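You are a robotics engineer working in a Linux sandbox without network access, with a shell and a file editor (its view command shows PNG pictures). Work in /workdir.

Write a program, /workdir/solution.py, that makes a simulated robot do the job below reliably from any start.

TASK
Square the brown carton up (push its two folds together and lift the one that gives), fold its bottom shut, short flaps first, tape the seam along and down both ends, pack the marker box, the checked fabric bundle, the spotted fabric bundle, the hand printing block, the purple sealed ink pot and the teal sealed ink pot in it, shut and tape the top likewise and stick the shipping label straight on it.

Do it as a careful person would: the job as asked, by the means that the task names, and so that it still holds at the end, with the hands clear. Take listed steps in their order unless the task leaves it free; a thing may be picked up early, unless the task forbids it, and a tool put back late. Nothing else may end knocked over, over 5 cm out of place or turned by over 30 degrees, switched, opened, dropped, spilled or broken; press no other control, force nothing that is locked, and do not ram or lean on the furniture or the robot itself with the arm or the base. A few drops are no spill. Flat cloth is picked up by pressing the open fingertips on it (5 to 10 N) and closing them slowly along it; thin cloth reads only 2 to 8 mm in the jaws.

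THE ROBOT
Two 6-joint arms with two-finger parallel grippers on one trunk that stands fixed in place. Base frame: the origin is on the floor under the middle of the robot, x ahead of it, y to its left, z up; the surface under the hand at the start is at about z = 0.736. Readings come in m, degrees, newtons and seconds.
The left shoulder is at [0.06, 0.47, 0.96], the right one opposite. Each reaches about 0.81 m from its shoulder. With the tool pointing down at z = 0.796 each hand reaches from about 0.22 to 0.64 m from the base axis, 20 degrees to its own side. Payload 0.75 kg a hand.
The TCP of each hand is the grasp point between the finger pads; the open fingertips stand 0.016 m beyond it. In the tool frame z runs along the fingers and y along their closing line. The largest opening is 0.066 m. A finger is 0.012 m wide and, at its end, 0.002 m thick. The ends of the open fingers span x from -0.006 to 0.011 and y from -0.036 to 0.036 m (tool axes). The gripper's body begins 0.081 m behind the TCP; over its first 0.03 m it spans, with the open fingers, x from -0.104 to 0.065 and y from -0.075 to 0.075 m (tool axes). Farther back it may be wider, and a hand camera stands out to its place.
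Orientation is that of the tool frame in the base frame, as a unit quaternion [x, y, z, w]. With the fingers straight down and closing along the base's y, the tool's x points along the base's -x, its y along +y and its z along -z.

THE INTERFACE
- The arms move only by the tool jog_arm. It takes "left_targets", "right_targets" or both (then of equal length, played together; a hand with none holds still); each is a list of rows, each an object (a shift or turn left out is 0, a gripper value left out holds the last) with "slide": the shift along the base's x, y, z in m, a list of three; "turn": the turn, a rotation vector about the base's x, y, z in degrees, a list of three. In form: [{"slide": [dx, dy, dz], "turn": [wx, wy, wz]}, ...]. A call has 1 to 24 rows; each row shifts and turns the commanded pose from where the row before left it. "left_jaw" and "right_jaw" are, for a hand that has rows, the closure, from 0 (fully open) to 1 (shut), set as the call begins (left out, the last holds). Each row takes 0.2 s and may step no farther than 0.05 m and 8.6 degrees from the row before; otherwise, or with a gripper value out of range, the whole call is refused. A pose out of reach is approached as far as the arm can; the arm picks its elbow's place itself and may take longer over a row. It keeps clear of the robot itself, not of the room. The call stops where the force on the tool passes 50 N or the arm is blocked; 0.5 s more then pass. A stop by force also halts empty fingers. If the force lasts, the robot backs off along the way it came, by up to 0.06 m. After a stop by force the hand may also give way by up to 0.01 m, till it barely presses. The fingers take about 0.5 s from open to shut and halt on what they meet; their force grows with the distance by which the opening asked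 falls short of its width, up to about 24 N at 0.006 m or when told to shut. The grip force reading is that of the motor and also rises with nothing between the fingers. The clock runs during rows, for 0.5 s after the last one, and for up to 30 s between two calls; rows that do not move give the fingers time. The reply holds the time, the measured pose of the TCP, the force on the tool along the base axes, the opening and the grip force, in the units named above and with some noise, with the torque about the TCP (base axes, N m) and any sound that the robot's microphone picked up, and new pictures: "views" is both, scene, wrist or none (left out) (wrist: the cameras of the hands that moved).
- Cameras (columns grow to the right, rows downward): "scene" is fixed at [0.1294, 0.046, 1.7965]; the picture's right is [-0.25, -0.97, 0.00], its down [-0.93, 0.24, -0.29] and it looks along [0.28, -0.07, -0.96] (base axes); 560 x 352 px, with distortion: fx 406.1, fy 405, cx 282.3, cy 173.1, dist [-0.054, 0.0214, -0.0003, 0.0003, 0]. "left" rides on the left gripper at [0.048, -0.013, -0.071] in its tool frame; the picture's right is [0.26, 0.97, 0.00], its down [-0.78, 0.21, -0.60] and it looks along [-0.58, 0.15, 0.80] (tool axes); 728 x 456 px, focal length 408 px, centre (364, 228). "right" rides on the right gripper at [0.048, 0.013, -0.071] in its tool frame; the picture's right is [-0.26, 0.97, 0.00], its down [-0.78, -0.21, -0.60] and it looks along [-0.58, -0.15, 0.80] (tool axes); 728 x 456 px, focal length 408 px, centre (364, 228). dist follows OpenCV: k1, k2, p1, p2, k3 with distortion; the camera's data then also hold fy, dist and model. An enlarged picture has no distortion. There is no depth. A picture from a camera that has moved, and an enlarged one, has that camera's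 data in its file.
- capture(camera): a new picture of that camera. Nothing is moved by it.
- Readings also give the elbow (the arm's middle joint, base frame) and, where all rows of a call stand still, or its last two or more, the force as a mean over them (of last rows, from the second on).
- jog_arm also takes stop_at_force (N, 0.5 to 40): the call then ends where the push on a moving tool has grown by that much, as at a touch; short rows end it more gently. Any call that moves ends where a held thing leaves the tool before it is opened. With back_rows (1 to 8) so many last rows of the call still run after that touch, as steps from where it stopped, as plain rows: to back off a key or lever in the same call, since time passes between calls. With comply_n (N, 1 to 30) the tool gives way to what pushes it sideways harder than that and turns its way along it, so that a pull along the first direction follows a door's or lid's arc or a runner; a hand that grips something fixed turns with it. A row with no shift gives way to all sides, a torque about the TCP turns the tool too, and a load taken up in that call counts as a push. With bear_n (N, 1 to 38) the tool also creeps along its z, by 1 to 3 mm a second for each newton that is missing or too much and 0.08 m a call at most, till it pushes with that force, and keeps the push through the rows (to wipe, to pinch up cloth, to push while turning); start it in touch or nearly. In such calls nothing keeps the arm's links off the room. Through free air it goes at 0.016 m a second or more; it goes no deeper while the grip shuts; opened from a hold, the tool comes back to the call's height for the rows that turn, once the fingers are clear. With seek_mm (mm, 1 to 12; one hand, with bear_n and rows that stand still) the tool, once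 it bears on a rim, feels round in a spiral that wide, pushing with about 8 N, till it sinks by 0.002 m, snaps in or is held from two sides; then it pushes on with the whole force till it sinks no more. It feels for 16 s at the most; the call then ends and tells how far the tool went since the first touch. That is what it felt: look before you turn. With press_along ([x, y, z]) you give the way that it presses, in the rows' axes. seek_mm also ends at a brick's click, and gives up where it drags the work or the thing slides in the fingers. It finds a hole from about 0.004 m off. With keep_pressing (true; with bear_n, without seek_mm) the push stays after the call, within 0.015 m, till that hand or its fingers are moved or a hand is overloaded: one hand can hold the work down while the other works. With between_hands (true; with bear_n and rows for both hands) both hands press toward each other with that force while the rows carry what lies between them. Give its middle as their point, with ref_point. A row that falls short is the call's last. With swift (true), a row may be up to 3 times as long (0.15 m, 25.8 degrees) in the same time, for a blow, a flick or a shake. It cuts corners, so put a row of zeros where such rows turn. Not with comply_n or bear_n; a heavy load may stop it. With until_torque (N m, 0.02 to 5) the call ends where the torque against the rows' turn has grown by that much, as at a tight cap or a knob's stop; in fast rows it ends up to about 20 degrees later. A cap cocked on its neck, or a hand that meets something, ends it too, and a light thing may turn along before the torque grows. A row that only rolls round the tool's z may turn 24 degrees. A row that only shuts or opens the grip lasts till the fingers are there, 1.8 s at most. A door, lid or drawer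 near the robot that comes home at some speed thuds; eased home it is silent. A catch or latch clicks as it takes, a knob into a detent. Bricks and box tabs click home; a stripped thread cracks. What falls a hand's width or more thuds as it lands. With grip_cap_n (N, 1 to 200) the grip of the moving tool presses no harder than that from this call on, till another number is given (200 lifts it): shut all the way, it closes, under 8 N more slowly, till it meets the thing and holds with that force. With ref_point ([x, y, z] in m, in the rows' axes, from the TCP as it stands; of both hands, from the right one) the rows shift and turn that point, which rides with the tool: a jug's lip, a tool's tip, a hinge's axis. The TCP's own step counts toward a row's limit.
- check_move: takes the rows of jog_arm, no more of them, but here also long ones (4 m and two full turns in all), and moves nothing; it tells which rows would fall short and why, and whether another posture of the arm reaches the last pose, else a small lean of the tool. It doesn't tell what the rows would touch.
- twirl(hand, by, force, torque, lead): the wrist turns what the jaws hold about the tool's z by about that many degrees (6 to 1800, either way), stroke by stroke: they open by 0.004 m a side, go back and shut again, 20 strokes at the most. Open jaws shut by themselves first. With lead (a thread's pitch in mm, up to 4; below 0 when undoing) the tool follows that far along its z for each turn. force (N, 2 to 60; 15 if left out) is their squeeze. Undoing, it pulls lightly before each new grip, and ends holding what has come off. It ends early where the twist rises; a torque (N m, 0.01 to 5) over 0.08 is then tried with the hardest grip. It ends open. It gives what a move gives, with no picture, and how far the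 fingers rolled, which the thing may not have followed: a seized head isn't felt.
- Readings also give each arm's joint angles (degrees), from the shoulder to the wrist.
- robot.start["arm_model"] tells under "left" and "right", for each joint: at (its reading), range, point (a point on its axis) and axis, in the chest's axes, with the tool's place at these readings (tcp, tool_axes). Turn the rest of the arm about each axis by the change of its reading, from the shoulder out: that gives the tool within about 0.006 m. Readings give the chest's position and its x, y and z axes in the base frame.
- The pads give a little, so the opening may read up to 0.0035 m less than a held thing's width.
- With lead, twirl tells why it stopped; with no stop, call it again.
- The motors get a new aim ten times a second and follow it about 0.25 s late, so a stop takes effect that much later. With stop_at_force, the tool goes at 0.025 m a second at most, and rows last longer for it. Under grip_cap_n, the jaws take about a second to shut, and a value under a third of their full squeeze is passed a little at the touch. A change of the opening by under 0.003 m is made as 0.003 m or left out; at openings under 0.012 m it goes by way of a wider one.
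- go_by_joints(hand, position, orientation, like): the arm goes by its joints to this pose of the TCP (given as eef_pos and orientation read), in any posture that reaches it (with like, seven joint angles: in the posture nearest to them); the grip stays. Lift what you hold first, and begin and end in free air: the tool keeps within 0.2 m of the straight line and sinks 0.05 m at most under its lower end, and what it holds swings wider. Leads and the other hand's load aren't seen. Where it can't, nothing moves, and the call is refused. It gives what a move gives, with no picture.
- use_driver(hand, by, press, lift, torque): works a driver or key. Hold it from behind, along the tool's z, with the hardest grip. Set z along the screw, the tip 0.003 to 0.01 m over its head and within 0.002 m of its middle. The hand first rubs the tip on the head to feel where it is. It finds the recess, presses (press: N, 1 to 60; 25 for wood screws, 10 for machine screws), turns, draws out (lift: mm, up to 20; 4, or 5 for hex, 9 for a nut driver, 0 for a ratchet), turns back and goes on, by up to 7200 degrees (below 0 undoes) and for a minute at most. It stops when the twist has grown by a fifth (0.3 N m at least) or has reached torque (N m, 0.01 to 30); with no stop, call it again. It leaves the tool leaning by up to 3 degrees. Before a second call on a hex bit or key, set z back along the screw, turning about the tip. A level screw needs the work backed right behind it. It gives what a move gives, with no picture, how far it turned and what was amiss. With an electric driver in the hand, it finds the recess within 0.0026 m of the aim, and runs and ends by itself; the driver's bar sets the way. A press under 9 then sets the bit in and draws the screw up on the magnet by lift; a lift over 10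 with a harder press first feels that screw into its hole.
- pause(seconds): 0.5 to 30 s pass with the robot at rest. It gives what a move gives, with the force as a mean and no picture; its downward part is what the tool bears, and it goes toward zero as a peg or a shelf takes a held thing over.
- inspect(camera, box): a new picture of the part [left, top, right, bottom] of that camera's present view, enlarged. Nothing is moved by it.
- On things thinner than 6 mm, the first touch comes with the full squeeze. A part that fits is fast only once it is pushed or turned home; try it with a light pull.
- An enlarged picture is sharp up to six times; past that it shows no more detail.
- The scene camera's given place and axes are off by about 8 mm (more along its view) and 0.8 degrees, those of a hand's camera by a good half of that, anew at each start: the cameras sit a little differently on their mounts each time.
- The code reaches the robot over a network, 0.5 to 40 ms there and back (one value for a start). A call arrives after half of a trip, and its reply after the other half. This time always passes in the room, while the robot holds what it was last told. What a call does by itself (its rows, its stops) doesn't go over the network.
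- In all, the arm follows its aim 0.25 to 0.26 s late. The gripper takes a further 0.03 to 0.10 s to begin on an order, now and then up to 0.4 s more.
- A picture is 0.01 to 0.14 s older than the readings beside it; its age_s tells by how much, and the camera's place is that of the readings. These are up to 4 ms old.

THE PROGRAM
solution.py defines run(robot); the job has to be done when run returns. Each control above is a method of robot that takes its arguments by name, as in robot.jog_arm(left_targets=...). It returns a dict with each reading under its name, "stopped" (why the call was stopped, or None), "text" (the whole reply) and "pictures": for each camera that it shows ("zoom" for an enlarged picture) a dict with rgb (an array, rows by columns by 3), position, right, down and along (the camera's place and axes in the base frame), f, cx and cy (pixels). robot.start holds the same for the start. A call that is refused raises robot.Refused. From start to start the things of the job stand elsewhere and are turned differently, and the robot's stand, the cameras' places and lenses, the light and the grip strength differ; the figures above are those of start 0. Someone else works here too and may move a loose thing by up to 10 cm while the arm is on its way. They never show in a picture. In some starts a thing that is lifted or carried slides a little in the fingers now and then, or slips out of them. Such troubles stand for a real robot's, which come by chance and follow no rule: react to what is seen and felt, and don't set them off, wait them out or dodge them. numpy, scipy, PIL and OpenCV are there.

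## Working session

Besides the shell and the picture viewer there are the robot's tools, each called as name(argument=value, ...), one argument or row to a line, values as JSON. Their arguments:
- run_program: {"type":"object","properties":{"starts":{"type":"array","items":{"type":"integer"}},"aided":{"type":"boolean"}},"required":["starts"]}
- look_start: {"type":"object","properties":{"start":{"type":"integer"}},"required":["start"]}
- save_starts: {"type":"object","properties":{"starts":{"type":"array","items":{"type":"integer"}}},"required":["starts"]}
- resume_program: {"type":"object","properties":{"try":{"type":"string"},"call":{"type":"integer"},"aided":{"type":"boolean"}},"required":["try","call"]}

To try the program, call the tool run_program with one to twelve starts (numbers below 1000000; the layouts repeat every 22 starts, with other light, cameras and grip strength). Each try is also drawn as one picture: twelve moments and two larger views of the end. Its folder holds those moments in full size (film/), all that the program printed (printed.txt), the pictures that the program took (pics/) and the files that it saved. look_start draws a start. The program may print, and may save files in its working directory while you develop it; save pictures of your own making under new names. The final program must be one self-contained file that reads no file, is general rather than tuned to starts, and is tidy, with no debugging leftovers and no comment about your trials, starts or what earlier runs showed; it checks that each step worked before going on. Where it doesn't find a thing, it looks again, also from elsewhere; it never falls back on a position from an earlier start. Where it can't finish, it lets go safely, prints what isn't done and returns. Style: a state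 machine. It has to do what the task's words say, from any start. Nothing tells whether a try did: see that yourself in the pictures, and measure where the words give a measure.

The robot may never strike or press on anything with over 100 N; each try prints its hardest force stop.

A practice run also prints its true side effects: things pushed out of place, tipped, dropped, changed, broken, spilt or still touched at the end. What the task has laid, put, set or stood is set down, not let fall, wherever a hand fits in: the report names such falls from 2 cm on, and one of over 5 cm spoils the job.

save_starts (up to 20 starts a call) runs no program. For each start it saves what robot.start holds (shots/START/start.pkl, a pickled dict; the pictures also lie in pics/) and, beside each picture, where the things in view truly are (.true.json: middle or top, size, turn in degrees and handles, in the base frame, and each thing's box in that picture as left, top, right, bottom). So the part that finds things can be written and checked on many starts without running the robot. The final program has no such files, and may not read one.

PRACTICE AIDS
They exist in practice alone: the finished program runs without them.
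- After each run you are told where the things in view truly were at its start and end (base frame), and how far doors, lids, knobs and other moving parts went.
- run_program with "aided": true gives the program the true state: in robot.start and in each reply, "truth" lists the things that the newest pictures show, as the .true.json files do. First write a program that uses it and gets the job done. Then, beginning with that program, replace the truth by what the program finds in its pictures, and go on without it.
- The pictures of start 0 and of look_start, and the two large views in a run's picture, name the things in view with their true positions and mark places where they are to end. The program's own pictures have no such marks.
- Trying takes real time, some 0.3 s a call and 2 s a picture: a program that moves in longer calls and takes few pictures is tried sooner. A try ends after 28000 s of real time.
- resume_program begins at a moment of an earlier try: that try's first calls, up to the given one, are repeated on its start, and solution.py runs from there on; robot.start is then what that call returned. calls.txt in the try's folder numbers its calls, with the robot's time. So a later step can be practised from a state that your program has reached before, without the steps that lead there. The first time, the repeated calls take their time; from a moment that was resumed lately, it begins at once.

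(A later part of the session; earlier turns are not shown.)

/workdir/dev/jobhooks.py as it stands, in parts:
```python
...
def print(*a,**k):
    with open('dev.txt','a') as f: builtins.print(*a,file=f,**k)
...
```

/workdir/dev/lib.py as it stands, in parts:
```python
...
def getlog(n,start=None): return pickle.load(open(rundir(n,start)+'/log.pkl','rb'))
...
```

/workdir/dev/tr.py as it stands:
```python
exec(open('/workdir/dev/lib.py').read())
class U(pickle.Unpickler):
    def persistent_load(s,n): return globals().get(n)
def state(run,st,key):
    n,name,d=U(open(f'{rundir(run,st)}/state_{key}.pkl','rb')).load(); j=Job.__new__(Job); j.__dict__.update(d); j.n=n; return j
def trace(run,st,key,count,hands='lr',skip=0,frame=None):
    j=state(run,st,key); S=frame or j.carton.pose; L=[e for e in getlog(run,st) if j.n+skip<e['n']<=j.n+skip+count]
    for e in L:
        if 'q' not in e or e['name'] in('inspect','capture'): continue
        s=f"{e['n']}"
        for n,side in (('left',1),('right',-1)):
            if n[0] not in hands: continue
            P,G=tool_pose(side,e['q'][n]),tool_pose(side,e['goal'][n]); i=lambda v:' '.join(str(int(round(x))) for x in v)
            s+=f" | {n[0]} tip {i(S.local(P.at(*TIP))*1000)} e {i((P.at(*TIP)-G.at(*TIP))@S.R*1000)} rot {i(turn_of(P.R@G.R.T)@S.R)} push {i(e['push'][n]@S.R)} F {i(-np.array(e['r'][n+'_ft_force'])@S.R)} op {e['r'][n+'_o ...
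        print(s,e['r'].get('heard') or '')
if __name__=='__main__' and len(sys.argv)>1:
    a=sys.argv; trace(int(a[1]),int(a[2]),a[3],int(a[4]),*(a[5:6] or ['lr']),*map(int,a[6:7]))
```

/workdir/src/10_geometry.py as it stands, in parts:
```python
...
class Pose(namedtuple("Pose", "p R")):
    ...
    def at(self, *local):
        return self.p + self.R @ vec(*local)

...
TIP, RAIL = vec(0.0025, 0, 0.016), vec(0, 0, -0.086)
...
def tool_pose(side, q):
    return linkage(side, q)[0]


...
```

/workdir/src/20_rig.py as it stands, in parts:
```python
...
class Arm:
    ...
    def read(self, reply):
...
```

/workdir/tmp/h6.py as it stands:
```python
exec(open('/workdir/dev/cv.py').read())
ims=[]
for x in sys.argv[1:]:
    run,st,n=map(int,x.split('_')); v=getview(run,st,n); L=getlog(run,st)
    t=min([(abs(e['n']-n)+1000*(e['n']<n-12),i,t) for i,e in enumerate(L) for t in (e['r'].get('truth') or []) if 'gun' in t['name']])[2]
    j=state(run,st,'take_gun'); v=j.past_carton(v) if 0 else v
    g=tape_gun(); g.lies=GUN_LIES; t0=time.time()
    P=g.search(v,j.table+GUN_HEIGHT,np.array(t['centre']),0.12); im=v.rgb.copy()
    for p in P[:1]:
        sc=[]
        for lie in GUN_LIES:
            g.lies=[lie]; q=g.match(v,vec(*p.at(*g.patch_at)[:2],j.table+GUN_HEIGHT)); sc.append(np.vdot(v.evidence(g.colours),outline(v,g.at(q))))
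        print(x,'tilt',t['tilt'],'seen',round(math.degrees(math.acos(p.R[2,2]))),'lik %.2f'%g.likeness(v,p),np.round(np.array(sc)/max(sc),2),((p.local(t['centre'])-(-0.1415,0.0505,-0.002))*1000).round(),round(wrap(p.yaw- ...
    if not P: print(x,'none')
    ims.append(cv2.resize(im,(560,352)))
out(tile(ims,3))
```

```bash
cd /workdir; cat src/45_things.py; sed -n 60,156p src/40_sight.py; cat dev/jobhooks.py
```

```text
class Good(Thing):
    """A thing to pack. `hold` tells where the fingers take it (along it, how high, how wide it is there), how the
    hand leans and how hard it squeezes; `slot` is its pose in the carton."""

    def __init__(self, name, colour, pieces, patch, period, hold, slot):
        super().__init__(name, (colour,), pieces, patch, period)
        self.along, self.height, self.width, self.lean, self.squeeze = hold
        self.slot, self.gape = placed(*slot), min(self.width + 0.02, WIDE)

    def grip(self, roll=0.0):
        """The hand's pose in the good's frame."""
        return tip_at(vec(self.along, 0, self.height + 0.02 * abs(sin(roll))), rot(X, roll) @ pitched(X, self.lean))

    @property
    def square_grips(self):
        return [self.grip(roll) for roll in (0, 4, -4, 8, -8)]

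    @property
    def far_grips(self):
        """Grips that reach farther, as they lean more and may sit askew."""
        along = -0.025 if self.period == 180 else self.along
        return [tip_at(vec(along, 0, self.height + 0.02 * abs(sin(roll))), rot(heading(skew), roll) @ pitched(heading(skew), 34))
                for skew in ((0, 10, -10, 18, -18) if self.period > 15 else (0,)) for roll in (0, 5, -5, 10, -10, 14, -14)]

    def stowed(self):
        """The hand's pose in the carton. It only just fits between the long flaps, so it rolls to reach aside."""
        upright = self.slot.then(self.grip())
        rolled = [upright.swung(upright.at(*TIP), Y, roll) for roll in np.arange(-25, 25, 0.5)]
        hand = min(rolled, key=lambda pose: abs(pose.at(*RAIL)[0]))
        foot = np.vstack(self.pieces) * vec(1, 1, 0)
        return hand.moved((self.slot.p[2] - hand.then(self.grip().inverse()).points(foot)[:, 2].min()) * UP)


def goods():
    box = [brick((-0.055, -0.0225, 0), (0.055, 0.0225, 0.02))]
    bundle = [brick((-0.049, -0.02, 0.005), (0.049, 0.02, 0.028))]
    block = [brick((-0.024, -0.024, 0.003), (0.024, 0.024, 0.02)), drum(0, 0, 0.011, 0.02, 0.043)]
    pot = [drum(0, 0, 0.022, 0.03, 0.041)]
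    return [
        Good("marker box", "blue", box, 0.07, 180, (-0.002, 0.005, 0.045, 25, 5), (0.033, -0.056, 0.007, -90)),
        Good("checked fabric bundle", "pink", bundle, 0.08, 180, (0.024, 0.007, 0.042, 2, 10), (0.036, 0.061, 0.006, -90)),
        Good("spotted fabric bundle", "green", bundle, 0.08, 180, (0.025, 0.007, 0.042, 2, 10), (-0.036, 0.063, 0.006, -90)),
        Good("hand printing block", "card", block, 0.05, 90, (0.004, 0.0255, 0.024, 34, 10), (-0.034, -0.074, 0.007, -96)),
        Good("purple ink pot", "purple", pot, 0.045, 15, (0.004, 0.023, 0.044, 26, 10), (-0.036, -0.018, 0.006, -96)),
        Good("teal ink pot", "teal", pot, 0.045, 15, (0.003, 0.023, 0.044, 22, 10), (0.032, -0.044, 0.027, -90))]


def tape_gun():
    return Thing("tape gun", ("red", "tape"), [GUN_TAPE[0], GUN_RED[0]], 0.11, 360, (-0.1045, 0.059))


def gun_from_near(pose):
    """The gun's handle and hub alone: in the hand's shadow the roll loses its colour."""
    gun = Thing("tape gun", ("red",), GUN_RED, 0.11, 360)
    gun.pose = pose
    return gun


def shipping_label():
    return Thing("shipping label", ("white",), [brick((-0.057, -0.038, 0), (0.057, 0.038, 0))], 0.09, 180, least_likeness=0.75)


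# The gun's frame has its origin in the roller, x from the handle toward the roller and z along the roller's axle.
ROLLER, GUN_HEIGHT, HANDLE, LABEL_HEIGHT = 0.012, 0.029, 0.022, 0.075
FEEDER = [brick((-0.034, -0.059, -LABEL_HEIGHT), (0.086, 0.059, 0)), brick((-0.057, -0.038, -0.005), (0, 0.038, 0))]
GUN_GRIP = tip_at(vec(-0.169, 0.034, -0.024), pitched(X, 43))
GUN_RED = [np.vstack([brick((x, 0.023, -0.012), (-0.165, 0.045, 0.012)) for x in (-0.294, -0.26, -0.23)]),
           drum(-0.1045, 0.059, 0.036, 0.024, 0.024)]
GUN_TAPE = [drum(-0.1045, 0.059, 0.054, -0.024, 0.024),
            np.vstack([drum(0, 0, ROLLER, -0.024, 0.024), drum(-0.06, 0.07, 0.001, -0.024, 0.024)])]
GUN_TAIL = vec(-0.26, 0.034, 0)
# Once it has fallen, it may also stand on its roller and its handle, or lie upside down.
GUN_LIES = [Pose(height * UP, rot(Y, pitch) @ rot(X, roll)) for roll, pitch, height in ((0, 0, 0), (90, -6.8, -0.017), (180, 0, -0.004))]


def gun_held(droop=0.0, along=0.0, across=0.0):
    """The gun's pose in the tool frame, once it has tipped about its roll and slid between the fingers.
    As a rule the hand's camera bears on the handle and tips the roller up a little."""
    return GUN_GRIP.inverse().then(placed(along, 0, across, 0).swung(vec(-0.1, 0, 0), Y, droop - 4))


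def label_grip(slant):
    """The hand's pose in the label's frame; it comes from the right, at this angle to the label's length."""
    return tip_at(vec(-0.051, -0.02, 0), frame(heading(slant) * sin(78) - UP * cos(78), -UP))


def hanging_label():
    """The three thirds of the label as they hang from the fingers, in the frame that it was taken in."""
    edges = np.cumsum([vec(-0.057, 0, 0)] + [0.038 * vec(cos(droop), 0, -sin(droop)) for droop in (4, 18, 24)], axis=0)
    held = placed(0, 0, 0, 0).swung(vec(-0.051, -0.02, 0), X, -22)
    return [held.points([edge + y * Y for edge in pair for y in (-0.038, 0.038)]) for pair in zip(edges, edges[1:])]


def gun_taping(y, z, lean):
    """The gun's pose in the frame of the carton's lid, with its roller on the seam's plane."""
    forward, aside = -UP * cos(lean) - Y * sin(lean), -Y * cos(lean) + UP * sin(lean)
    return Pose(vec(0, y, z), np.column_stack([forward, aside, np.cross(forward, aside)]))
    """How much of a region of a view shows these colours."""
    return float(view.painted(*colours)[region > 0].sum() / max(np.count_nonzero(region), 1))


def blobs(view, colours, height, size, count=8):
    """The places at a height where patches of these colours and of about this size show, the clearest first."""
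    cell = size / 12
    grid = np.stack(np.meshgrid(np.arange(0.1, 0.95, cell), np.arange(-0.85, 0.85, cell), [height]), -1)[:, :, 0]
    columns, rows = np.float32(view.project(grid)).transpose(2, 0, 1)
    plan = cv2.remap(np.float32(view.painted(*colours)), columns, rows, cv2.INTER_LINEAR)
    patch = cv2.GaussianBlur(plan, (0, 0), 3.5) - cv2.GaussianBlur(plan, (0, 0), 8)
    peaks = (patch == cv2.dilate(patch, np.ones((9, 9)))) & (patch > 0.08)
    return grid[peaks][np.argsort(-patch[peaks])[:count]]


def table_tint(views):
    """How the table's top looks to a camera: it is the least red of the large things there."""
    grid = np.array([(x, y, TABLE) for x in np.arange(0.36, 0.8, 0.01) for y in np.arange(-0.65, 0.5, 0.01)])
    samples = []
    for view in views:
        pixels = view.project(grid)
        columns, rows = np.int32(pixels[view.shows(pixels)]).T
        samples.append(view.shades[rows, columns])
    samples = np.vstack(samples)
    samples = samples[samples[:, 2] > np.percentile(samples[:, 2], 75) - 0.6]
    tint = np.median(samples[samples[:, 0] < np.percentile(samples[:, 0], 35)], axis=0)
    for _ in range(5):
        tint = np.median(samples[np.linalg.norm(samples[:, :2] - tint[:2], axis=1) < 0.06], axis=0)
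    return tint


def table_edge(view, height):
    """The near edge of the table, as a pose on it whose x points across the table."""
    grid = np.stack(np.meshgrid(np.arange(0.1, 0.55, 0.003), np.arange(-0.55, 0.55, 0.01), [0]), -1)[:, :, 0]
    top, options = np.float32(view.painted("table") * np.exp(2 * view.shades[..., 2])), []
    for yaw in np.arange(-20, 20, 0.5):
        columns, rows = np.float32(view.project(placed(0, 0, height, yaw).points(grid))).transpose(2, 0, 1)
        profile = cv2.remap(top, columns, rows, cv2.INTER_LINEAR).mean(0)
        rise = np.convolve(profile, [1, 1, 1, 1, 0, -1, -1, -1, -1], "valid")
        options.append((rise.max(), grid[0, rise.argmax() + 4, 0], yaw))
    _, distance, yaw = max(options)
    return Pose(distance * heading(yaw) + height * UP, rot(UP, yaw))


class Thing:
    """A loose thing. Its pieces are given about its foot, with x along it; `pose` is where it was last seen,
    and `lies` holds the ways in which it may lie."""

    lies, alarms = [placed(0, 0, 0, 0)], 0

    def __init__(self, name, colours, pieces, patch, period, patch_at=(0, 0), least_likeness=0.4):
        self.name, self.colours, self.pieces, self.least_likeness = name, colours, pieces, least_likeness
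        self.patch, self.patch_at, self.period = patch, vec(*patch_at, 0), period
        self.low, self.high = np.vstack(pieces).min(0), np.vstack(pieces).max(0)
        self.middle, self.pose = (self.low + self.high) / 2, None

    def at(self, pose):
        return [pose.points(piece) for piece in self.pieces]

    def likeness(self, view, pose):
        """Near 1 where all the thing's colours show, they fill each piece, and neither they nor paper lie round it."""
        pieces = self.at(pose)
        inside, wide = outline(view, pieces), outline(view, widened(pieces, 0.018))
        own = min(*(share(view, self.colours, outline(view, [piece])) for piece in pieces),
                  *(4 * share(view, [colour], inside) for colour in self.colours))
        return min(2 * own, 0.8 + 0.2 * own) - 1.5 * share(view, (*self.colours, "white"), wide > inside)

    def refine(self, views, pose):
        def shifted(x, y, yaw):
            return Pose(vec(x, y, pose.p[2]), rot(UP, yaw - pose.yaw) @ pose.R)

        x, y, yaw = fit(views, self.colours, lambda *place: self.at(shifted(*place)), (*pose.p[:2], pose.yaw), (0.008, 0.008, 10))
        return shifted(x, y, wrap(yaw, self.period))

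    def match(self, view, spot):
        """The pose that fits a view best with the thing's patch of colour about at a spot."""
        evidence = view.evidence(self.colours)

        def covered(pose):
            return np.vdot(evidence, outline(view, self.at(pose)))

        def fitted(lie):
            turns, middle, pose = [placed(*spot, yaw).then(lie) for yaw in range(0, self.period, 10)], spot, None
            for shifts in ((-0.3, 0, 0.3), (0,)):
                options = [turn.moved(level(middle - turn.at(*self.patch_at - shift * self.patch * X))) for turn in turns for shift in shifts]
                pose = self.refine([view], max(options, key=covered))
                middle = pose.at(*self.patch_at)
            return pose

        return max(map(fitted, self.lies), key=covered)

    def search(self, view, height, near, within):
        """The poses near a place, with their origins at a height, where the view seems to show the thing; the likeliest first."""
        spots = blobs(view, self.colours, height + self.high[2], self.patch) - self.high[2] * UP
        options = [self.match(view, spot) for spot in spots if norm(level(spot - near)) < within]
        options = [pose for pose in options if self.likeness(view, pose) > 0.4]
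        return sorted(options, key=lambda pose: -self.likeness(view, pose))


import pickle, glob, traceback
np.set_printoptions(precision=4,suppress=True,linewidth=200)
LOG=[]; RESUME=None; STOP=None; SNAPS=(); BASE=[0]
import builtins
def print(*a,**k):
    with open('dev.txt','a') as f: builtins.print(*a,file=f,**k)
def N(): return BASE[0]+len(LOG)
_call=Rig.call
def _logged(self,control,**kw):
    try: r=_call(self,control,**kw)
    except Trouble:
        LOG.append(dict(n=N()+1,name=control,kw=kw,r={},pics={})); raise
    LOG.append(dict(n=N()+1,name=control,kw=kw,goal={a.name:a.goal_q for a in self.arms},q={a.name:a.q for a in self.arms},push={a.name:a.push for a in self.arms},
        r={k:v for k,v in r.items() if k!='pictures'},pics={k:{a:b for a,b in v.items() if a!='rgb'} for k,v in (r.get('pictures') or {}).items()}))
    if r.get('stopped'): print(N(),'STOPPED',r['stopped'][:100])
    for line in r.get('text','').split('\n'):
        if ('heard' in line and 'rip' not in line and 'snap' not in line) or 'short' in line: print(N(),'NOTE',line[:170])
    return r
Rig.call=_logged
VIEWS={}
_view=Rig.view_of
def _viewed(self,picture,arm=None):
    v=_view(self,picture,arm)
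    if picture is not self.scene_picture and v.tint is not None:
        VIEWS[N()]=dict(pic={k:x for k,x in picture.items() if k!='rgb'},png=cv2.imencode('.png',v.rgb)[1],pose=tuple(v.pose),tint=v.tint,cam=arm.name if arm else 'zoom')
    return v
Rig.view_of=_viewed
LASTFIT=[None]; _fit=fit
def fit(*a,**k): LASTFIT[0]=_fit(*a,**k); return LASTFIT[0]
_sc=tape_contrast
def tape_contrast(*a):
    c=_sc(*a); print(f'      contrast {c.min():.2f} {np.median(c):.2f}'); return c
def truths():
    for e in LOG[::-1]:
        if e['r'].get('truth'): return e['r']['truth']
    return []
def truth(name):
    for e in LOG[::-1]:
        for t in e['r'].get('truth') or []:
            if t['name']==name: return t
def wall():
    w=[x['now'] if 'back' not in x['name'] else 180-x['now'] for x in truths() if x['name'].endswith('wall')]; return w[0] if w else None
def flapstate(): return ' '.join(f"{x['name'].split()[2][0]}{x['name'].split()[3][0]}{x['now']:.0f}" for x in truths() if 'flap' in x['name'] and abs(x['now'])>2.5 and abs(x['now']-90)>0.7)
def cstat(job,tag=''):
    t=truth('brown carton'); c=job.carton
    if not t: return
    mine=min((c.pose.at(*(s*(HALF_WIDE*heading(c.corner-90)+X*BOARD/2)+UP*(c.rim-WALL/2))) for s in (1,-1)),key=lambda p:norm(p-t['centre']))
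    print(f"   {N()} {tag} seen {c.pose.p[:2].round(3)} {bearing(c.pose.R[:,1])-90:.0f} th {c.corner:.0f}/{wall() and round(wall())} err {np.round((mine-t['centre'])*1000)} {wrap(bearing(c.pose.R[:,1])-t['yaw'],180):.1f} t{t['tilt']} {flapstate()}")
def show(job,tag,*arms):
    for a in arms or job.rig.arms:
        print(f'   {N()} {tag} {a.name[0]}',a.q.round(),'e',np.round((a.pose.p-a.goal.p)*1000,1),'F',np.round(job.rig.reply[a.name+'_ft_force']),'op',round(a.opening*1000,1))
def snap(job,name,centre=None,radius=0.24):
    v=job.rig.overlook(np.asarray(job.carton.middle if centre is None else centre,float),radius); cv2.imwrite(f's{N():03d}_{name}.png',v.rgb[:,:,::-1]); return v
def wsnap(job,name,arm):
    v=job.rig.look(arm); cv2.imwrite(f's{N():03d}_{name}.png',v.rgb[:,:,::-1]); return v
def lab(job,tag,arm=None):
    if arm: wsnap(job,'lw_'+tag,arm)
    B=job.label_place if job.right.goal.p[1]>-0.25 or tag=='done' else job.label.pose
    snap(job,'l_'+tag,B.p,0.12); t=truth('shipping label')
    if t: print('  ',N(),tag,np.round(B.local(t['centre'])*1000),round(wrap(t['yaw']+90-B.yaw,180)),t['tilt'],np.round((np.array(t['foot_top_z'])-B.p[2])*1000),'op',job.right.opening,'e',np.round((job.right.pose.p-job.right.goal.p)@B.R*1000))
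def drawn(v,pieces,col=(0,255,255)):
    im=v.rgb.copy(); cv2.drawContours(im,cv2.findContours(outline(v,pieces),1,2)[0],-1,col,1); return im
class _P(pickle.Pickler):
    def persistent_id(s,o):
        if o is ROBOT: return 'ROBOT'
        if isinstance(o,type) and globals().get(o.__name__) is o and o is not Counter: return o.__name__
class _U(pickle.Unpickler):
    def persistent_load(s,n): return globals()[n]
class DevJob(Job):
    def step(self,state):
        name=state.__name__; self.count=getattr(self,'count',Counter()); key=f'{name}{self.count[name] or ""}'
        with open(f'state_{key}.pkl','wb') as f: _P(f).dump((N(),name,self.__dict__))
        self.count[name]+=1
        print(f'== {N()} {key} t={self.rig.reply["clock"]:.0f} k={self.crease_strength:.2f}')
        if STOP and (key in STOP.split() or 'review' in key and 'REVIEW' in STOP): return None
        after=super().step(state)
        if SNAPS=='all' or name in SNAPS or after is None:
            if self.carton: snap(self,key); print('      ',flapstate())
        return after
    def see_carton(self,*a,**k):
        try: return super().see_carton(*a,**k)
        finally: cstat(self)
    def see_lying_carton(self,*a,**k):
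        try: return super().see_lying_carton(*a,**k)
        finally: cstat(self)
    def see_flat_carton(self,*a,**k):
        try: return super().see_flat_carton(*a,**k)
        finally: cstat(self)
    def check_carton(self,view,pieces):
        region=outline(view,pieces); print(f'      card {share(view,CARD,region):.2f} hid {hidden(view,pieces,view.arms):.2f} table {share(view,("table",),region):.3f}',end=''); super().check_carton(view,pieces)
    def hidden_share(self,v,thing,pose):
        h=super().hidden_share(v,thing,pose)
        if h>0.1: print(f'    {thing.name[:6]} hidden {h:.2f}')
        return h
    def pick_up_gun(self):
        try: return super().pick_up_gun()
        finally:
            d=VIEWS[max(VIEWS)]
            if d['cam']=='right': print('   red',round(View(dict(d['pic'],rgb=cv2.imdecode(d['png'],1)),None,d['tint']).painted('red').mean(),2))
    def see_gun_in_hand(self):
        super().see_gun_in_hand(); t=truth('red tape gun')
        if t: print('   gun err',np.round((self.right.pose.then(self.gun_in_hand).local(t['centre'])-(-0.1415,0.0505,-0.002))*1000),t['tilt'])
    def confirm(self,thing,v,*a):
        p=thing.refine([v],thing.pose)
        ts=[t for t in truths() if t['name'][-7:]==thing.name[-7:]]; t=min(ts,key=lambda t:norm(t['centre']-p.p),default=None); off=vec(-0.1415,0.0505,0)*(thing.name=='tape gun')
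        if t: print('   ',thing.name[:6],'scene',((thing.pose.local(t['centre'])-off)*1000).round()[:2],round(wrap(thing.pose.yaw-t['yaw'],90)),'hand',((p.local(t['centre'])-off)*1000).round()[:2],round(wrap(p.yaw-t['yaw'],90)),f'sh {share(v,thing.colours,outline(v,thing.at(p))):.2f}')
        return super().confirm(thing,v,*a)
    def confirm_carton(self,*a):
        try: super().confirm_carton(*a)
        finally: print('    cc',(LASTFIT[0]*(1000,1000,1)).round(1))
    def see_label_in_hand(self):
        try: return super().see_label_in_hand()
        finally: print('    lh',(LASTFIT[0]*(1000,1000,1)).round(1))
    def check_label(self):
        try: return super().check_label()
        finally: lab(self,'done')
    def stow_good(self):
        after=super().stow_good(); self.rig.overlook(self.carton.middle,0.2)
        print('    in:',*[f"{t['name'][:4]} {(self.carton.pose.local(t['centre'])*1000).round()} {t.get('tilt')}" for t in truths() if 'carton' not in t['name'] and np.abs(self.carton.pose.local(t['centre'])).max()<0.12],flapstate())
        return after
    def lay_tape(self,*a):
        n=N(); s=self.rig.sounds['snap']
        try: super().lay_tape(*a)
        finally: print(f'   {a[0]} rips {self.rips[a[0]]} snaps {self.rig.sounds["snap"]-s} calls {N()-n}',(self.carton.lid.local(self.right.pose.at(*self.gun_in_hand.p))*1000).round())
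    def stands_at(self,site,*a):
        print(f'      site off {norm(level(self.carton.pose.p-site.p))*1000:.0f} {self.carton.pose.yaw-site.yaw:.0f}'); return super().stands_at(site,*a)
    def press_lid(self,arm):
        try: super().press_lid(arm)
        finally: print(f'      lid {arm.name[0]} lag',(arm.lag()*1000).round())
    def feel_table(self,poses):
        t=self.table; super().feel_table(poses); print(f"   table seen {t:.4f} felt {self.left.table:.4f} {self.right.table:.4f} edge {self.edge.p[0]:.3f} {self.edge.yaw:.0f}")
def run(robot):
    global ROBOT,RESUME
    ROBOT=robot
    try:
        if RESUME:
            if isinstance(RESUME,list):
                def off(r):
                    d=_U(open(f'/workdir/runs/{r[0]}/state_{r[1]}.pkl','rb')).load()[2]['rig'].reply
                    return sum(norm(np.subtract(d[k],robot.start[k])) for k in ('left_eef_pos','right_eef_pos'))+0.0005*abs(d['clock']-robot.start['clock'])
                RESUME=min(RESUME,key=off); print(RESUME)
            job=DevJob.__new__(DevJob)
            BASE[0],name,d=_U(open(f'/workdir/runs/{RESUME[0]}/state_{RESUME[1]}.pkl','rb')).load(); d.setdefault('levered',name in ('carry_over','fold_front','fold_back')); d['gun'].pieces=tape_gun().pieces; job.__dict__.update(d)
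            if 'patch' in globals(): patch(job)
            state=getattr(job,RESUME[2] if len(RESUME)>2 else name)
            while state: state=job.step(state)
        else: job=DevJob(robot); job.run()
        with open('state_end.pkl','wb') as f: _P(f).dump((N(),'end',job.__dict__))
        print('end',N())
    except Exception: print(traceback.format_exc()[-900:])
    finally: pickle.dump(LOG,open('log.pkl','wb')); pickle.dump(VIEWS,open('views.pkl','wb'))
```

```bash
cd /workdir; cat dev/cv.py; cat > tmp/a1.py <<'E'
exec(open('/workdir/dev/cv.py').read())
L=getlog(153,60)
for e in L:
    if e['n']>=87 and 'q' in e:
        P=tool_pose(-1,e['q']['right']); G=tool_pose(-1,e['goal']['right'])
        t=[t for t in (e['r'].get('truth') or []) if 'gun' in t['name']]
        print(e['n'],e['name'],P.at(*TIP).round(3),G.at(*TIP).round(3),P.R[:,2].round(2),e['q']['right'].round(),e['r']['right_opening'],t and (t[0]['centre'],t[0]['yaw'],t[0]['tilt']))
E
python3 tmp/a1.py
```

```text
exec(open('/workdir/dev/tr.py').read().replace("__name__=='__main__'","False"))
def hand_parts(op,skip=0.0):
    P={}
    for s in (1,-1):
        pts=[]
        for d in (skip,0.06,0.065,0.09):
            w,t=np.interp(d,[0,0.065],[0.006,0.027]),np.interp(d,[0,0.06],[0.002,0.027])
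            pts+=[(0.0025*(1-d/0.09)+x,s*(op/2+y),d) for x in (-w,w) for y in (0,t)]
        P['f+' if s>0 else 'f-']=pts
    P['rail']=brick((-0.018,-0.075,0.09),(0.018,0.075,0.114)); P['cam']=brick((0.03,-0.026,0.086),(0.064,0.026,0.108))
    P['block']=[(x,y,d) for x,d in ((-0.106,0.112),(-0.115,0.133),(-0.075,0.152),(-0.03,0.125),(-0.03,0.15)) for y in (-0.024,0.024)]
    P['wrist']=brick((-0.038,-0.032,0.114),(0.03,0.032,0.24))
    return {k:np.array(v,float)*vec(1,1,-1)+TIP*UP for k,v in P.items()}
_c=np.array([heading(a) for a in range(0,360,3)]); _r=np.random.default_rng(0).normal(size=(500,3))
DIRS=np.vstack([_c,_c[:,[2,0,1]],_c[:,[1,2,0]],_r/np.linalg.norm(_r,axis=1)[:,None]])
def cgap(A,B,R=np.eye(3)):
    U=DIRS@R.T; return ((A@U.T).min(0)-(B@U.T).max(0)).max()
def carton_parts(c,folds):
    P={}
    for n,f,a in zip('LRBF',c.flaps,folds):
        ax=lambda a:np.column_stack([f.axis,f.outward(a),np.cross(f.axis,f.outward(a))])
        if a is not None: P[n]=(f.sheet(a,FLAP),ax(a))
        P[n+'w']=(f.sheet(0,-c.pose.local(f.hinge)[2]),ax(0))
    return P
def worst(pose,op,parts,skip=0.02,ignore=()):
    H={k:pose.points(v) for k,v in hand_parts(op,skip).items()}; best=(9,'')
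    for n,(B,R) in parts.items():
        U=DIRS@R.T; m=(B@U.T).max(0)
        for k,A in H.items():
            if k+n in ignore or k[0]+n in ignore: continue
            g=((A@U.T).min(0)-m).max()
            if g<best[0]: best=(g,k+n)
    return best
def w(*a,**k): g,n=worst(*a,**k); return f'{g*1000:.0f}{n}'Traceback (most recent call last):
  File "/workdir/tmp/a1.py", line 7, in <module>
    print(e['n'],e['name'],P.at(*TIP).round(3),G.at(*TIP).round(3),P.R[:,2].round(2),e['q']['right'].round(),e['r']['right_opening'],t and (t[0]['centre'],t[0]['yaw'],t[0]['tilt']))
                                                                                                             ~~~~~~^^^^^^^^^^^^^^^^^
KeyError: 'right_opening'
```

```bash
cd /workdir; sed -n 1,260p src/60_job.py
```

```text
# ----------------------------------------------------------------- the job

LYING_X, FOLDING_Y, BEARING, LOADED_REACH = 0.475, -0.045, 15, 0.54


def lifted(side, pose, height, reach=0.575):
    """A hand's pose that much higher, drawn in if need be so that its wrist stays within reach of the shoulder."""
    wrist = pose.at(0, 0, -HAND) + height * UP - shoulder(side)
    surplus = max(norm(level(wrist)) - math.sqrt(reach ** 2 - wrist[2] ** 2), 0)
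    return pose.moved(height * UP - surplus * unit(level(wrist)))


def raised(side, q, height, reach=0.575):
    """The same for a posture, with the wrist's joints unchanged."""
    return np.r_[posture(side, lifted(side, tool_pose(side, q), height, reach))[:3], q[3:]]


class Job:
    """A state machine: each state is a method that does one step, checks it and returns the next state. A failed
    check raises Trouble; each stage of the job names a state that then sees how things stand and picks up from there."""

    MOST_MISHAPS = 4

    def __init__(self, robot):
        self.rig = Rig(robot)
        self.left, self.right = self.rig.arms
        self.goods, self.gun, self.label = goods(), tape_gun(), shipping_label()
        self.stages = [("find the things", "review_table"),
                       ("square the carton up", "review_tube"),
                       ("fold and tape its bottom", "review_flaps"),
                       ("turn it over", "review_box"),
                       *((f"pack the {good.name}", "review_good") for good in self.goods),
                       ("fold and tape its top", "review_flaps"),
                       ("stick the label on", "review_label")]
        self.table, self.crease_strength, self.mishaps = TABLE, 1.1, 0
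        self.edge = self.carton = self.crease_site = self.standing_sites = self.taping_sites = None
        self.gun_in_hand = self.gun_rest = self.pick = self.slant = None
        self.folds, self.creased, self.rips = OPEN_FLAPS, np.zeros(4), Counter()
        self.gun_dropped = self.levered = self.lid_held = self.label_laid = False

    def run(self):
        state = self.get_ready
        while state:
            state = self.step(state)
        print("Not done: " + "; ".join(task for task, _ in self.stages) if self.stages else "All done.")

    def step(self, state):
        try:
            return state()
        except Trouble as trouble:
            print(f"{state.__name__}: {trouble}")
            self.mishaps += 1
            if self.mishaps <= self.MOST_MISHAPS:
                return getattr(self, self.stages[0][1])
            return self.give_up if self.mishaps <= self.MOST_MISHAPS + 3 else None

    def end_stage(self):
        self.stages.pop(0)
        self.mishaps, self.creased, self.rips = 0, np.zeros(4), Counter()

    def give_up(self):
        self.put_down_gun()
        self.put_down_good()
        self.withdraw(self.right, self.left)

    # ---- clearing the hands

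    def rise(self, arm, height=0.23):
        """Raise a hand's fingertips straight up to a height above the table."""
        arm.relax()
        track = [arm.goal_q]
        for _ in np.arange(arm.goal.at(*TIP)[2], self.table + height, 0.015):
            q = joints_for(arm.side, lifted(arm.side, tool_pose(arm.side, track[-1]), 0.015), track[-1])[0]
            track.append(q if ease(q) > -3 and np.abs(q - track[-1]).max() < 8 else raised(arm.side, track[-1], 0.015))
        self.rig.play({arm: track})

    def withdraw(self, *arms):
        """Let go, back away and park, one hand after the other; a hand that holds the carton goes last."""
        for arm in sorted(arms, key=lambda arm: arm.holds):
            arm.relax()
            if self.levered and arm is self.left:
                self.release_back_flap()
            if np.abs(arm.goal_q - arm.parked).max() > 5:
                self.rig.hold(arm)
                self.rig.grip({arm: min(arm.opening + 0.016, WIDE)}, grip_cap_n=200)
                for length in (0.06, 0.03):
                    clear = arm.goal.moved(0.01 * UP - length * arm.goal.R[:, 2])
                    if ease(joints_for(arm.side, clear, arm.goal_q)[0]) > -6 and clear.at(0, 0, -HAND)[0] > 0.15:
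                        self.rig.move({arm: clear}, speed=0.05)
                        break
                self.rise(arm, 0.32)
                self.rig.park(arm)
            self.rig.go_by_joints(arm, arm.parked)
            self.lid_held &= arm is self.right

    # ---- looking

    def views_of_table(self, arm, thing):
        """One view after another, from the scene camera and from a free hand; first those of where a thing lay."""
        def from_hand(q):
            self.rig.swing({arm: q}, jaws={arm: WIDE})
            view = self.rig.look(arm)
            self.rig.park(arm)
            return view

        if thing.pose:
            yield self.rig.overlook(thing.pose.at(*thing.middle), 0.2)
            way = thing.pose.at(*thing.middle) - shoulder(arm.side)
            turn, nod = np.clip(-arm.side * bearing(way), -15, 35), min(122 - atan2(norm(level(way)) - 0.26, 0.45), 115)
            yield from_hand(vec(turn, -10, 95, 0, nod, 0))
        for y in (0.35, 0, 0.6, -0.35):
            yield self.rig.overlook(vec(0.48, y * arm.side, self.table), 0.26)
        yield from map(from_hand, SURVEY[[13, 4, 12, 6]])

    def past_carton(self, view):
        """A view in which the carton counts for nothing; the printing block and the tape gun have its colours."""
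        elsewhere = outline(view, widened(self.carton.pieces(self.folds), 0.007)) == 0
        for colour in CARD:
            view.colours[colour] &= elsewhere
        return view

    def find(self, thing, arm, height=0.0):
        """Look until a view clearly shows the whole thing and what lies round it; failing that, take the best sight."""
        sights, region = [], (thing.pose.at(*thing.patch_at), 0.35) if thing.pose else (shoulder(arm.side), 0.78)
        for view in map(self.past_carton, self.views_of_table(arm, thing)):
            for pose in thing.search(view, arm.table + height, *region):
                close = self.past_carton(self.rig.overlook(pose.at(*thing.middle), 0.07 + norm(thing.high - thing.low) / 2))
                pose = thing.refine([view, close], pose)
                whole = view if view.shows(view.project(np.vstack(thing.at(pose))), 15).all() else close
                likeness, unseen = thing.likeness(whole, pose), self.hidden_share(whole, thing, pose)
                if likeness > 0.8 and unseen < 0.25:
                    thing.pose = pose
                    return
                if likeness > thing.least_likeness:
                    sights.append((likeness - 0.3 * unseen, pose))
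        if not sights:
            raise Trouble(f"the {thing.name} is not to be seen")
        thing.pose = max(sights, key=lambda sight: sight[0])[1]

    def hidden_share(self, view, thing, pose):
        """How much of a thing's least visible piece the arms hide, and the carton if the thing lies beyond that."""
        middle, camera = pose.at(*thing.middle), view.pose.p
        beyond = norm(level(middle - camera)) > norm(level(self.carton.middle - camera)) and not self.carton.contains(middle)
        screens = view.arms + (self.carton.pieces(self.folds) if beyond and self.carton.square else [])
        return max(hidden(view, [piece], screens) for piece in thing.at(pose))

    @staticmethod
    def confirm(thing, view, within=0.012):
        """Make sure, with a hand about to take a thing, that it still lies where it was seen; gives its shift.
        If the two sights disagree again and again, it is the cameras that do, and they get more leeway."""
        pose = thing.refine([view], thing.pose)
        shift = pose.at(*thing.middle) - thing.pose.at(*thing.middle)
        if share(view, thing.colours, outline(view, thing.at(pose))) < 0.2 or norm(shift) > within * (1 + thing.alarms):
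            thing.alarms += 1
            raise Trouble(f"the {thing.name} has been moved")
        thing.alarms = 0
        return shift

    def confirm_carton(self, folds=OPEN_FLAPS):
        """The same for the carton, however it stands or lies."""
        middle = self.carton.middle
        view = self.rig.overlook(middle, 0.25)

        def pieces(x, y, yaw):
            return self.carton._replace(pose=self.carton.pose.swung(middle, UP, yaw).moved(vec(x, y, 0))).pieces(folds)

        x, y, yaw = fit([view], CARD, pieces, (0, 0, 0), (0.01, 0.01, 4), stiffness=100)
        if math.hypot(x, y) > 0.009 + 0.002 * self.mishaps or abs(yaw) > 4:
            raise Trouble("the carton has been moved")

    def check_carton(self, view, pieces):
        region = outline(view, pieces)
        bare = cv2.erode(np.uint8(view.painted("table")), np.ones((7, 7), np.uint8))
        if share(view, CARD, region) < min(0.3, 0.55 - 0.7 * hidden(view, pieces, view.arms)) or bare[region > 0].mean() > 0.03:
            raise Trouble("the carton is not as it should be")

    def spot_carton(self, height):
        """A view of the whole working place, and the middle of the carton in it if its top is so high."""
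        view = self.rig.overlook(vec(0.45, 0, self.table), 0.4)
        spots = blobs(view, CARD, self.table + height, 0.35)
        if not len(spots):
            raise Trouble("the carton is not to be seen")
        return view, spots[0]

    def see_flat_carton(self):
        view, spot = self.spot_carton(0)
        x, y, yaw = fit([view], ("card",), lambda *place: flat_carton(*place, self.table), (*spot[:2], 0), (0.03, 0.03, 12))
        self.carton = Carton(lying(x, y, self.table, yaw, 2), 2, False)
        self.check_carton(view, self.carton.pieces())
        return view

    def see_lying_carton(self, middle, *corner):
        def carton(x, y, yaw, corner=90):
            return Carton(lying(x, y, self.table, yaw, max(corner, 2)), max(corner, 2), self.carton.upright)

        view = self.rig.overlook(middle, 0.28)
        self.carton = carton(*fit([view], CARD, lambda *numbers: carton(*numbers).pieces(),
                                  (*middle[:2], 0, *corner), (0.02, 0.02, 6, 8)[:3 + len(corner)]))
        self.check_carton(view, self.carton.pieces())

    def see_carton(self, folds=OPEN_FLAPS, sheared=False):
        """Find the standing carton near where it was."""
        def carton(x, y, yaw, corner=90):
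            return Carton(placed(x, y, self.table, yaw), corner, self.carton.upright)

        view, count = self.rig.overlook(self.carton.middle, 0.23), 3 + sheared
        if sheared:
            self.carton = max(map(self.carton.sheared, range(15, 100, 5)),
                              key=lambda option: np.vdot(view.evidence(CARD), outline(view, option.pieces(folds))))
        guess, steps = (*self.carton.pose.p[:2], self.carton.pose.yaw, self.carton.corner), (0.012, 0.012, 5, 6)
        self.carton = carton(*fit([view], CARD, lambda *numbers: carton(*numbers).pieces(folds), guess[:count], steps[:count], stiffness=60))
        self.folds = folds
        self.check_carton(view, self.carton.pieces(folds))
        return view

    def stands_at(self, site, shift, turn):
        return norm(level(self.carton.pose.p - site.p)) < shift and abs(self.carton.pose.yaw - site.yaw) < turn

    def stands_for_taping(self):
        """Whether the gun can get round the carton; there is more leeway toward the right shoulder."""
        site = self.taping_sites[self.carton.upright].then(placed(-0.005, -0.007, 0, 1.5))
        return self.stands_at(site, 0.021 + 0.002 * self.mishaps, 4 + 0.5 * self.mishaps)

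    # ---- getting ready

    def get_ready(self):
        rig = self.rig
        for arm in rig.arms:
            rig.go_by_joints(arm, READY)
        hand_views = calibrate(rig)
        view = self.see_flat_carton()
        guess = (*self.carton.middle[:2], bearing(-self.carton.pose.R[:, 2]), TABLE)
        self.table = fit([view] + hand_views[6:12] + hand_views[20:26], ("card",), flat_carton, guess, (0.004, 0.004, 1, 0.006))[3] + 0.002
        self.left.table = self.right.table = self.table
        self.edge = table_edge(view, self.table)
        return self.take_stock

    def take_stock(self):
        """Find all things, and choose where the carton is to stand."""
        for thing in self.goods:
            self.find(thing, self.left)
        self.find(self.gun, self.right, GUN_HEIGHT)
        self.find(self.label, self.right, LABEL_HEIGHT)
        edge = self.edge.at(0, -self.edge.p[1] - 0.08, 0)[0]
        ahead = np.clip(edge + 0.075, 0.41, 0.45) - shoulder(-1)[0]
        self.taping_sites = []
        for reach in (0.548, 0.575):
            aside = min(math.sqrt(reach ** 2 - ahead ** 2), 0.43)
            self.taping_sites.append(placed(*(shoulder(-1)[:2] + (ahead, aside)), self.table, atan2(aside, ahead)))

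        near = max(edge + 0.055, 0.35)

        def room(y):
            folds = np.array(list(itertools.product(np.arange(near - 0.14, LYING_X + 0.14, 0.02),
                                                    (y - 2 * HALF_WIDE, y + 2 * HALF_LONG), [self.table])))
            hands = [self.room_at_folds(vec(x, y, self.table + BOARD), 0) for x in np.linspace(near, LYING_X, 4)]
            return min(self.room(folds), *hands, 0.03) - 0.01 * abs(y + 0.05)
```

```bash
cd /workdir; sed -i "s/e\['r'\]\['right_opening'\]/e['r'].get('right_opening')/" tmp/a1.py; python3 tmp/a1.py; python3 tmp/h6.py 153_60_88 153_60_89
```

```text
87 inspect [ 0.236 -0.519  1.081] [ 0.238 -0.518  1.083] [-0. -0. -1.] [-15. -32. 113.  -0. 100. -15.] None ([0.463, -0.369, 0.76], 3.0, 175)
88 inspect [ 0.236 -0.519  1.081] [ 0.238 -0.518  1.083] [-0. -0. -1.] [-15. -32. 113.  -0. 100. -15.] None ([0.463, -0.368, 0.76], 3.0, 175)
89 jog_arm [ 0.316 -0.413  1.08 ] [ 0.316 -0.414  1.081] [-0.18 -0.04 -0.98] [ 13. -10.  95.  -0. 106.   0.] 0.0659 ([0.463, -0.37, 0.76], 3.0, 176)
90 capture [ 0.316 -0.413  1.08 ] [ 0.316 -0.414  1.081] [-0.18 -0.04 -0.98] [ 13. -10.  95.  -0. 106.   0.] None ([0.463, -0.369, 0.76], 3.0, 176)
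91 jog_arm [ 0.239 -0.517  1.083] [ 0.238 -0.518  1.083] [-0.  0. -1.] [-14. -32. 112.  -0. 100. -15.] 0.0659 ([0.463, -0.369, 0.76], 3.0, 176)
92 inspect [ 0.239 -0.517  1.083] [ 0.238 -0.518  1.083] [-0.  0. -1.] [-14. -32. 112.  -0. 100. -15.] None ([0.463, -0.367, 0.76], 3.0, 174)
93 inspect [ 0.239 -0.517  1.083] [ 0.238 -0.518  1.083] [-0.  0. -1.] [-14. -32. 112.  -0. 100. -15.] None ([0.463, -0.368, 0.76], 3.0, 176)
94 inspect [ 0.239 -0.517  1.083] [ 0.238 -0.518  1.083] [-0.  0. -1.] [-14. -32. 112.  -0. 100. -15.] None ([0.463, -0.369, 0.76], 3.0, 176)
95 inspect [ 0.239 -0.517  1.083] [ 0.238 -0.518  1.083] [-0.  0. -1.] [-14. -32. 112.  -0. 100. -15.] None ([0.462, -0.369, 0.76], 2.0, 176)
96 inspect [ 0.239 -0.517  1.083] [ 0.238 -0.518  1.083] [-0.  0. -1.] [-14. -32. 112.  -0. 100. -15.] None ([0.463, -0.369, 0.76], 2.0, 176)
97 inspect [ 0.239 -0.517  1.083] [ 0.238 -0.518  1.083] [-0.  0. -1.] [-14. -32. 112.  -0. 100. -15.] None ([0.463, -0.368, 0.76], 2.0, 176)
98 jog_arm [ 0.337 -0.41   1.008] [ 0.336 -0.41   1.009] [-0.35  0.14 -0.93] [  5.  -0. 100.  10.  99. -20.] 0.0659 ([0.462, -0.367, 0.76], 2.0, 175)
99 capture [ 0.337 -0.41   1.008] [ 0.336 -0.41   1.009] [-0.35  0.14 -0.93] [  5.  -0. 100.  10.  99. -20.] None ([0.462, -0.366, 0.76], 2.0, 175)
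100 jog_arm [ 0.24  -0.518  1.082] [ 0.238 -0.518  1.083] [ 0.  0. -1.] [-15. -32. 112.   0. 100. -15.] 0.0659 ([0.462, -0.367, 0.76], 2.0, 176)
101 inspect [ 0.24  -0.518  1.082] [ 0.238 -0.518  1.083] [ 0.  0. -1.] [-15. -32. 112.   0. 100. -15.] None ([0.462, -0.365, 0.76], 2.0, 174)
102 jog_arm [ 0.407 -0.088  1.14 ] [ 0.409 -0.087  1.139] [-0.22  0.66 -0.72] [31. 24. 51. 43. 93. 77.] 0.0659 []
103 capture [ 0.407 -0.088  1.14 ] [ 0.409 -0.087  1.139] [-0.22  0.66 -0.72] [31. 24. 51. 43. 93. 77.] None []
104 jog_arm [ 0.238 -0.518  1.082] [ 0.238 -0.518  1.083] [ 0.  0. -1.] [-15. -32. 112.   0. 100. -15.] 0.0659 ([0.462, -0.364, 0.76], 2.0, 174)
105 jog_arm [ 0.384 -0.319  1.029] [ 0.386 -0.318  1.031] [ 0.23  0.11 -0.97] [ 25. -10. 106.  -0.  70.  -0.] 0.0659 ([0.461, -0.365, 0.76], 2.0, 176)
106 capture [ 0.384 -0.319  1.029] [ 0.386 -0.318  1.031] [ 0.23  0.11 -0.97] [ 25. -10. 106.  -0.  70.  -0.] None ([0.461, -0.364, 0.76], 2.0, 176)
107 jog_arm [ 0.238 -0.518  1.082] [ 0.238 -0.518  1.083] [ 0. -0. -1.] [-15. -32. 112.  -0. 100. -15.] 0.0659 ([0.461, -0.362, 0.76], 2.0, 174)
108 jog_arm [ 0.347 -0.12   1.107] [ 0.347 -0.119  1.108] [ 0.59  0.23 -0.77] [ 62.  -4.  92. -28.  63. 138.] 0.0659 []
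109 capture [ 0.347 -0.12   1.107] [ 0.347 -0.119  1.108] [ 0.59  0.23 -0.77] [ 62.  -4.  92. -28.  63. 138.] None []
110 jog_arm [ 0.239 -0.518  1.083] [ 0.238 -0.518  1.083] [ 0. -0. -1.] [-15. -32. 112.  -0. 100. -15.] 0.0659 ([0.46, -0.36, 0.76], 1.0, 175)
111 jog_arm [ 0.405 -0.447  1.062] [ 0.498 -0.294  1.069] [ 0.44  0.03 -0.9 ] [  4. -20. 111.  -0.  63. -90.] 0.0499 ([0.459, -0.361, 0.76], 1.0, 176)
112 jog_arm [ 0.498 -0.294  1.07 ] [ 0.498 -0.294  1.069] [ 0.71  0.29 -0.64] [  22.   -9.  111.    0.   28. -160.] 0.0499 ([0.459, -0.358, 0.76], 1.0, 175)
113 jog_arm [ 0.345 -0.355  0.796] [ 0.346 -0.356  0.795] [ 0.  0. -1.] [  22.   11.  130.    0.   39. -160.] 0.0499 ([0.459, -0.359, 0.76], 1.0, 176)
114 jog_arm [ 0.35  -0.353  0.769] [ 0.346 -0.356  0.74 ] [ 0.03  0.02 -1.  ] [  22.   15.  131.    1.   32. -161.] 0.0498 ([0.463, -0.355, 0.76], 1.0, 174)Traceback (most recent call last):
  File "/workdir/tmp/h6.py", line 6, in <module>
    j=state(run,st,'take_gun'); v=j.past_carton(v) if 0 else v
  File "<string>", line 5, in state
FileNotFoundError: [Errno 2] No such file or directory: '/workdir/runs/153_start60/state_take_gun.pkl'
```

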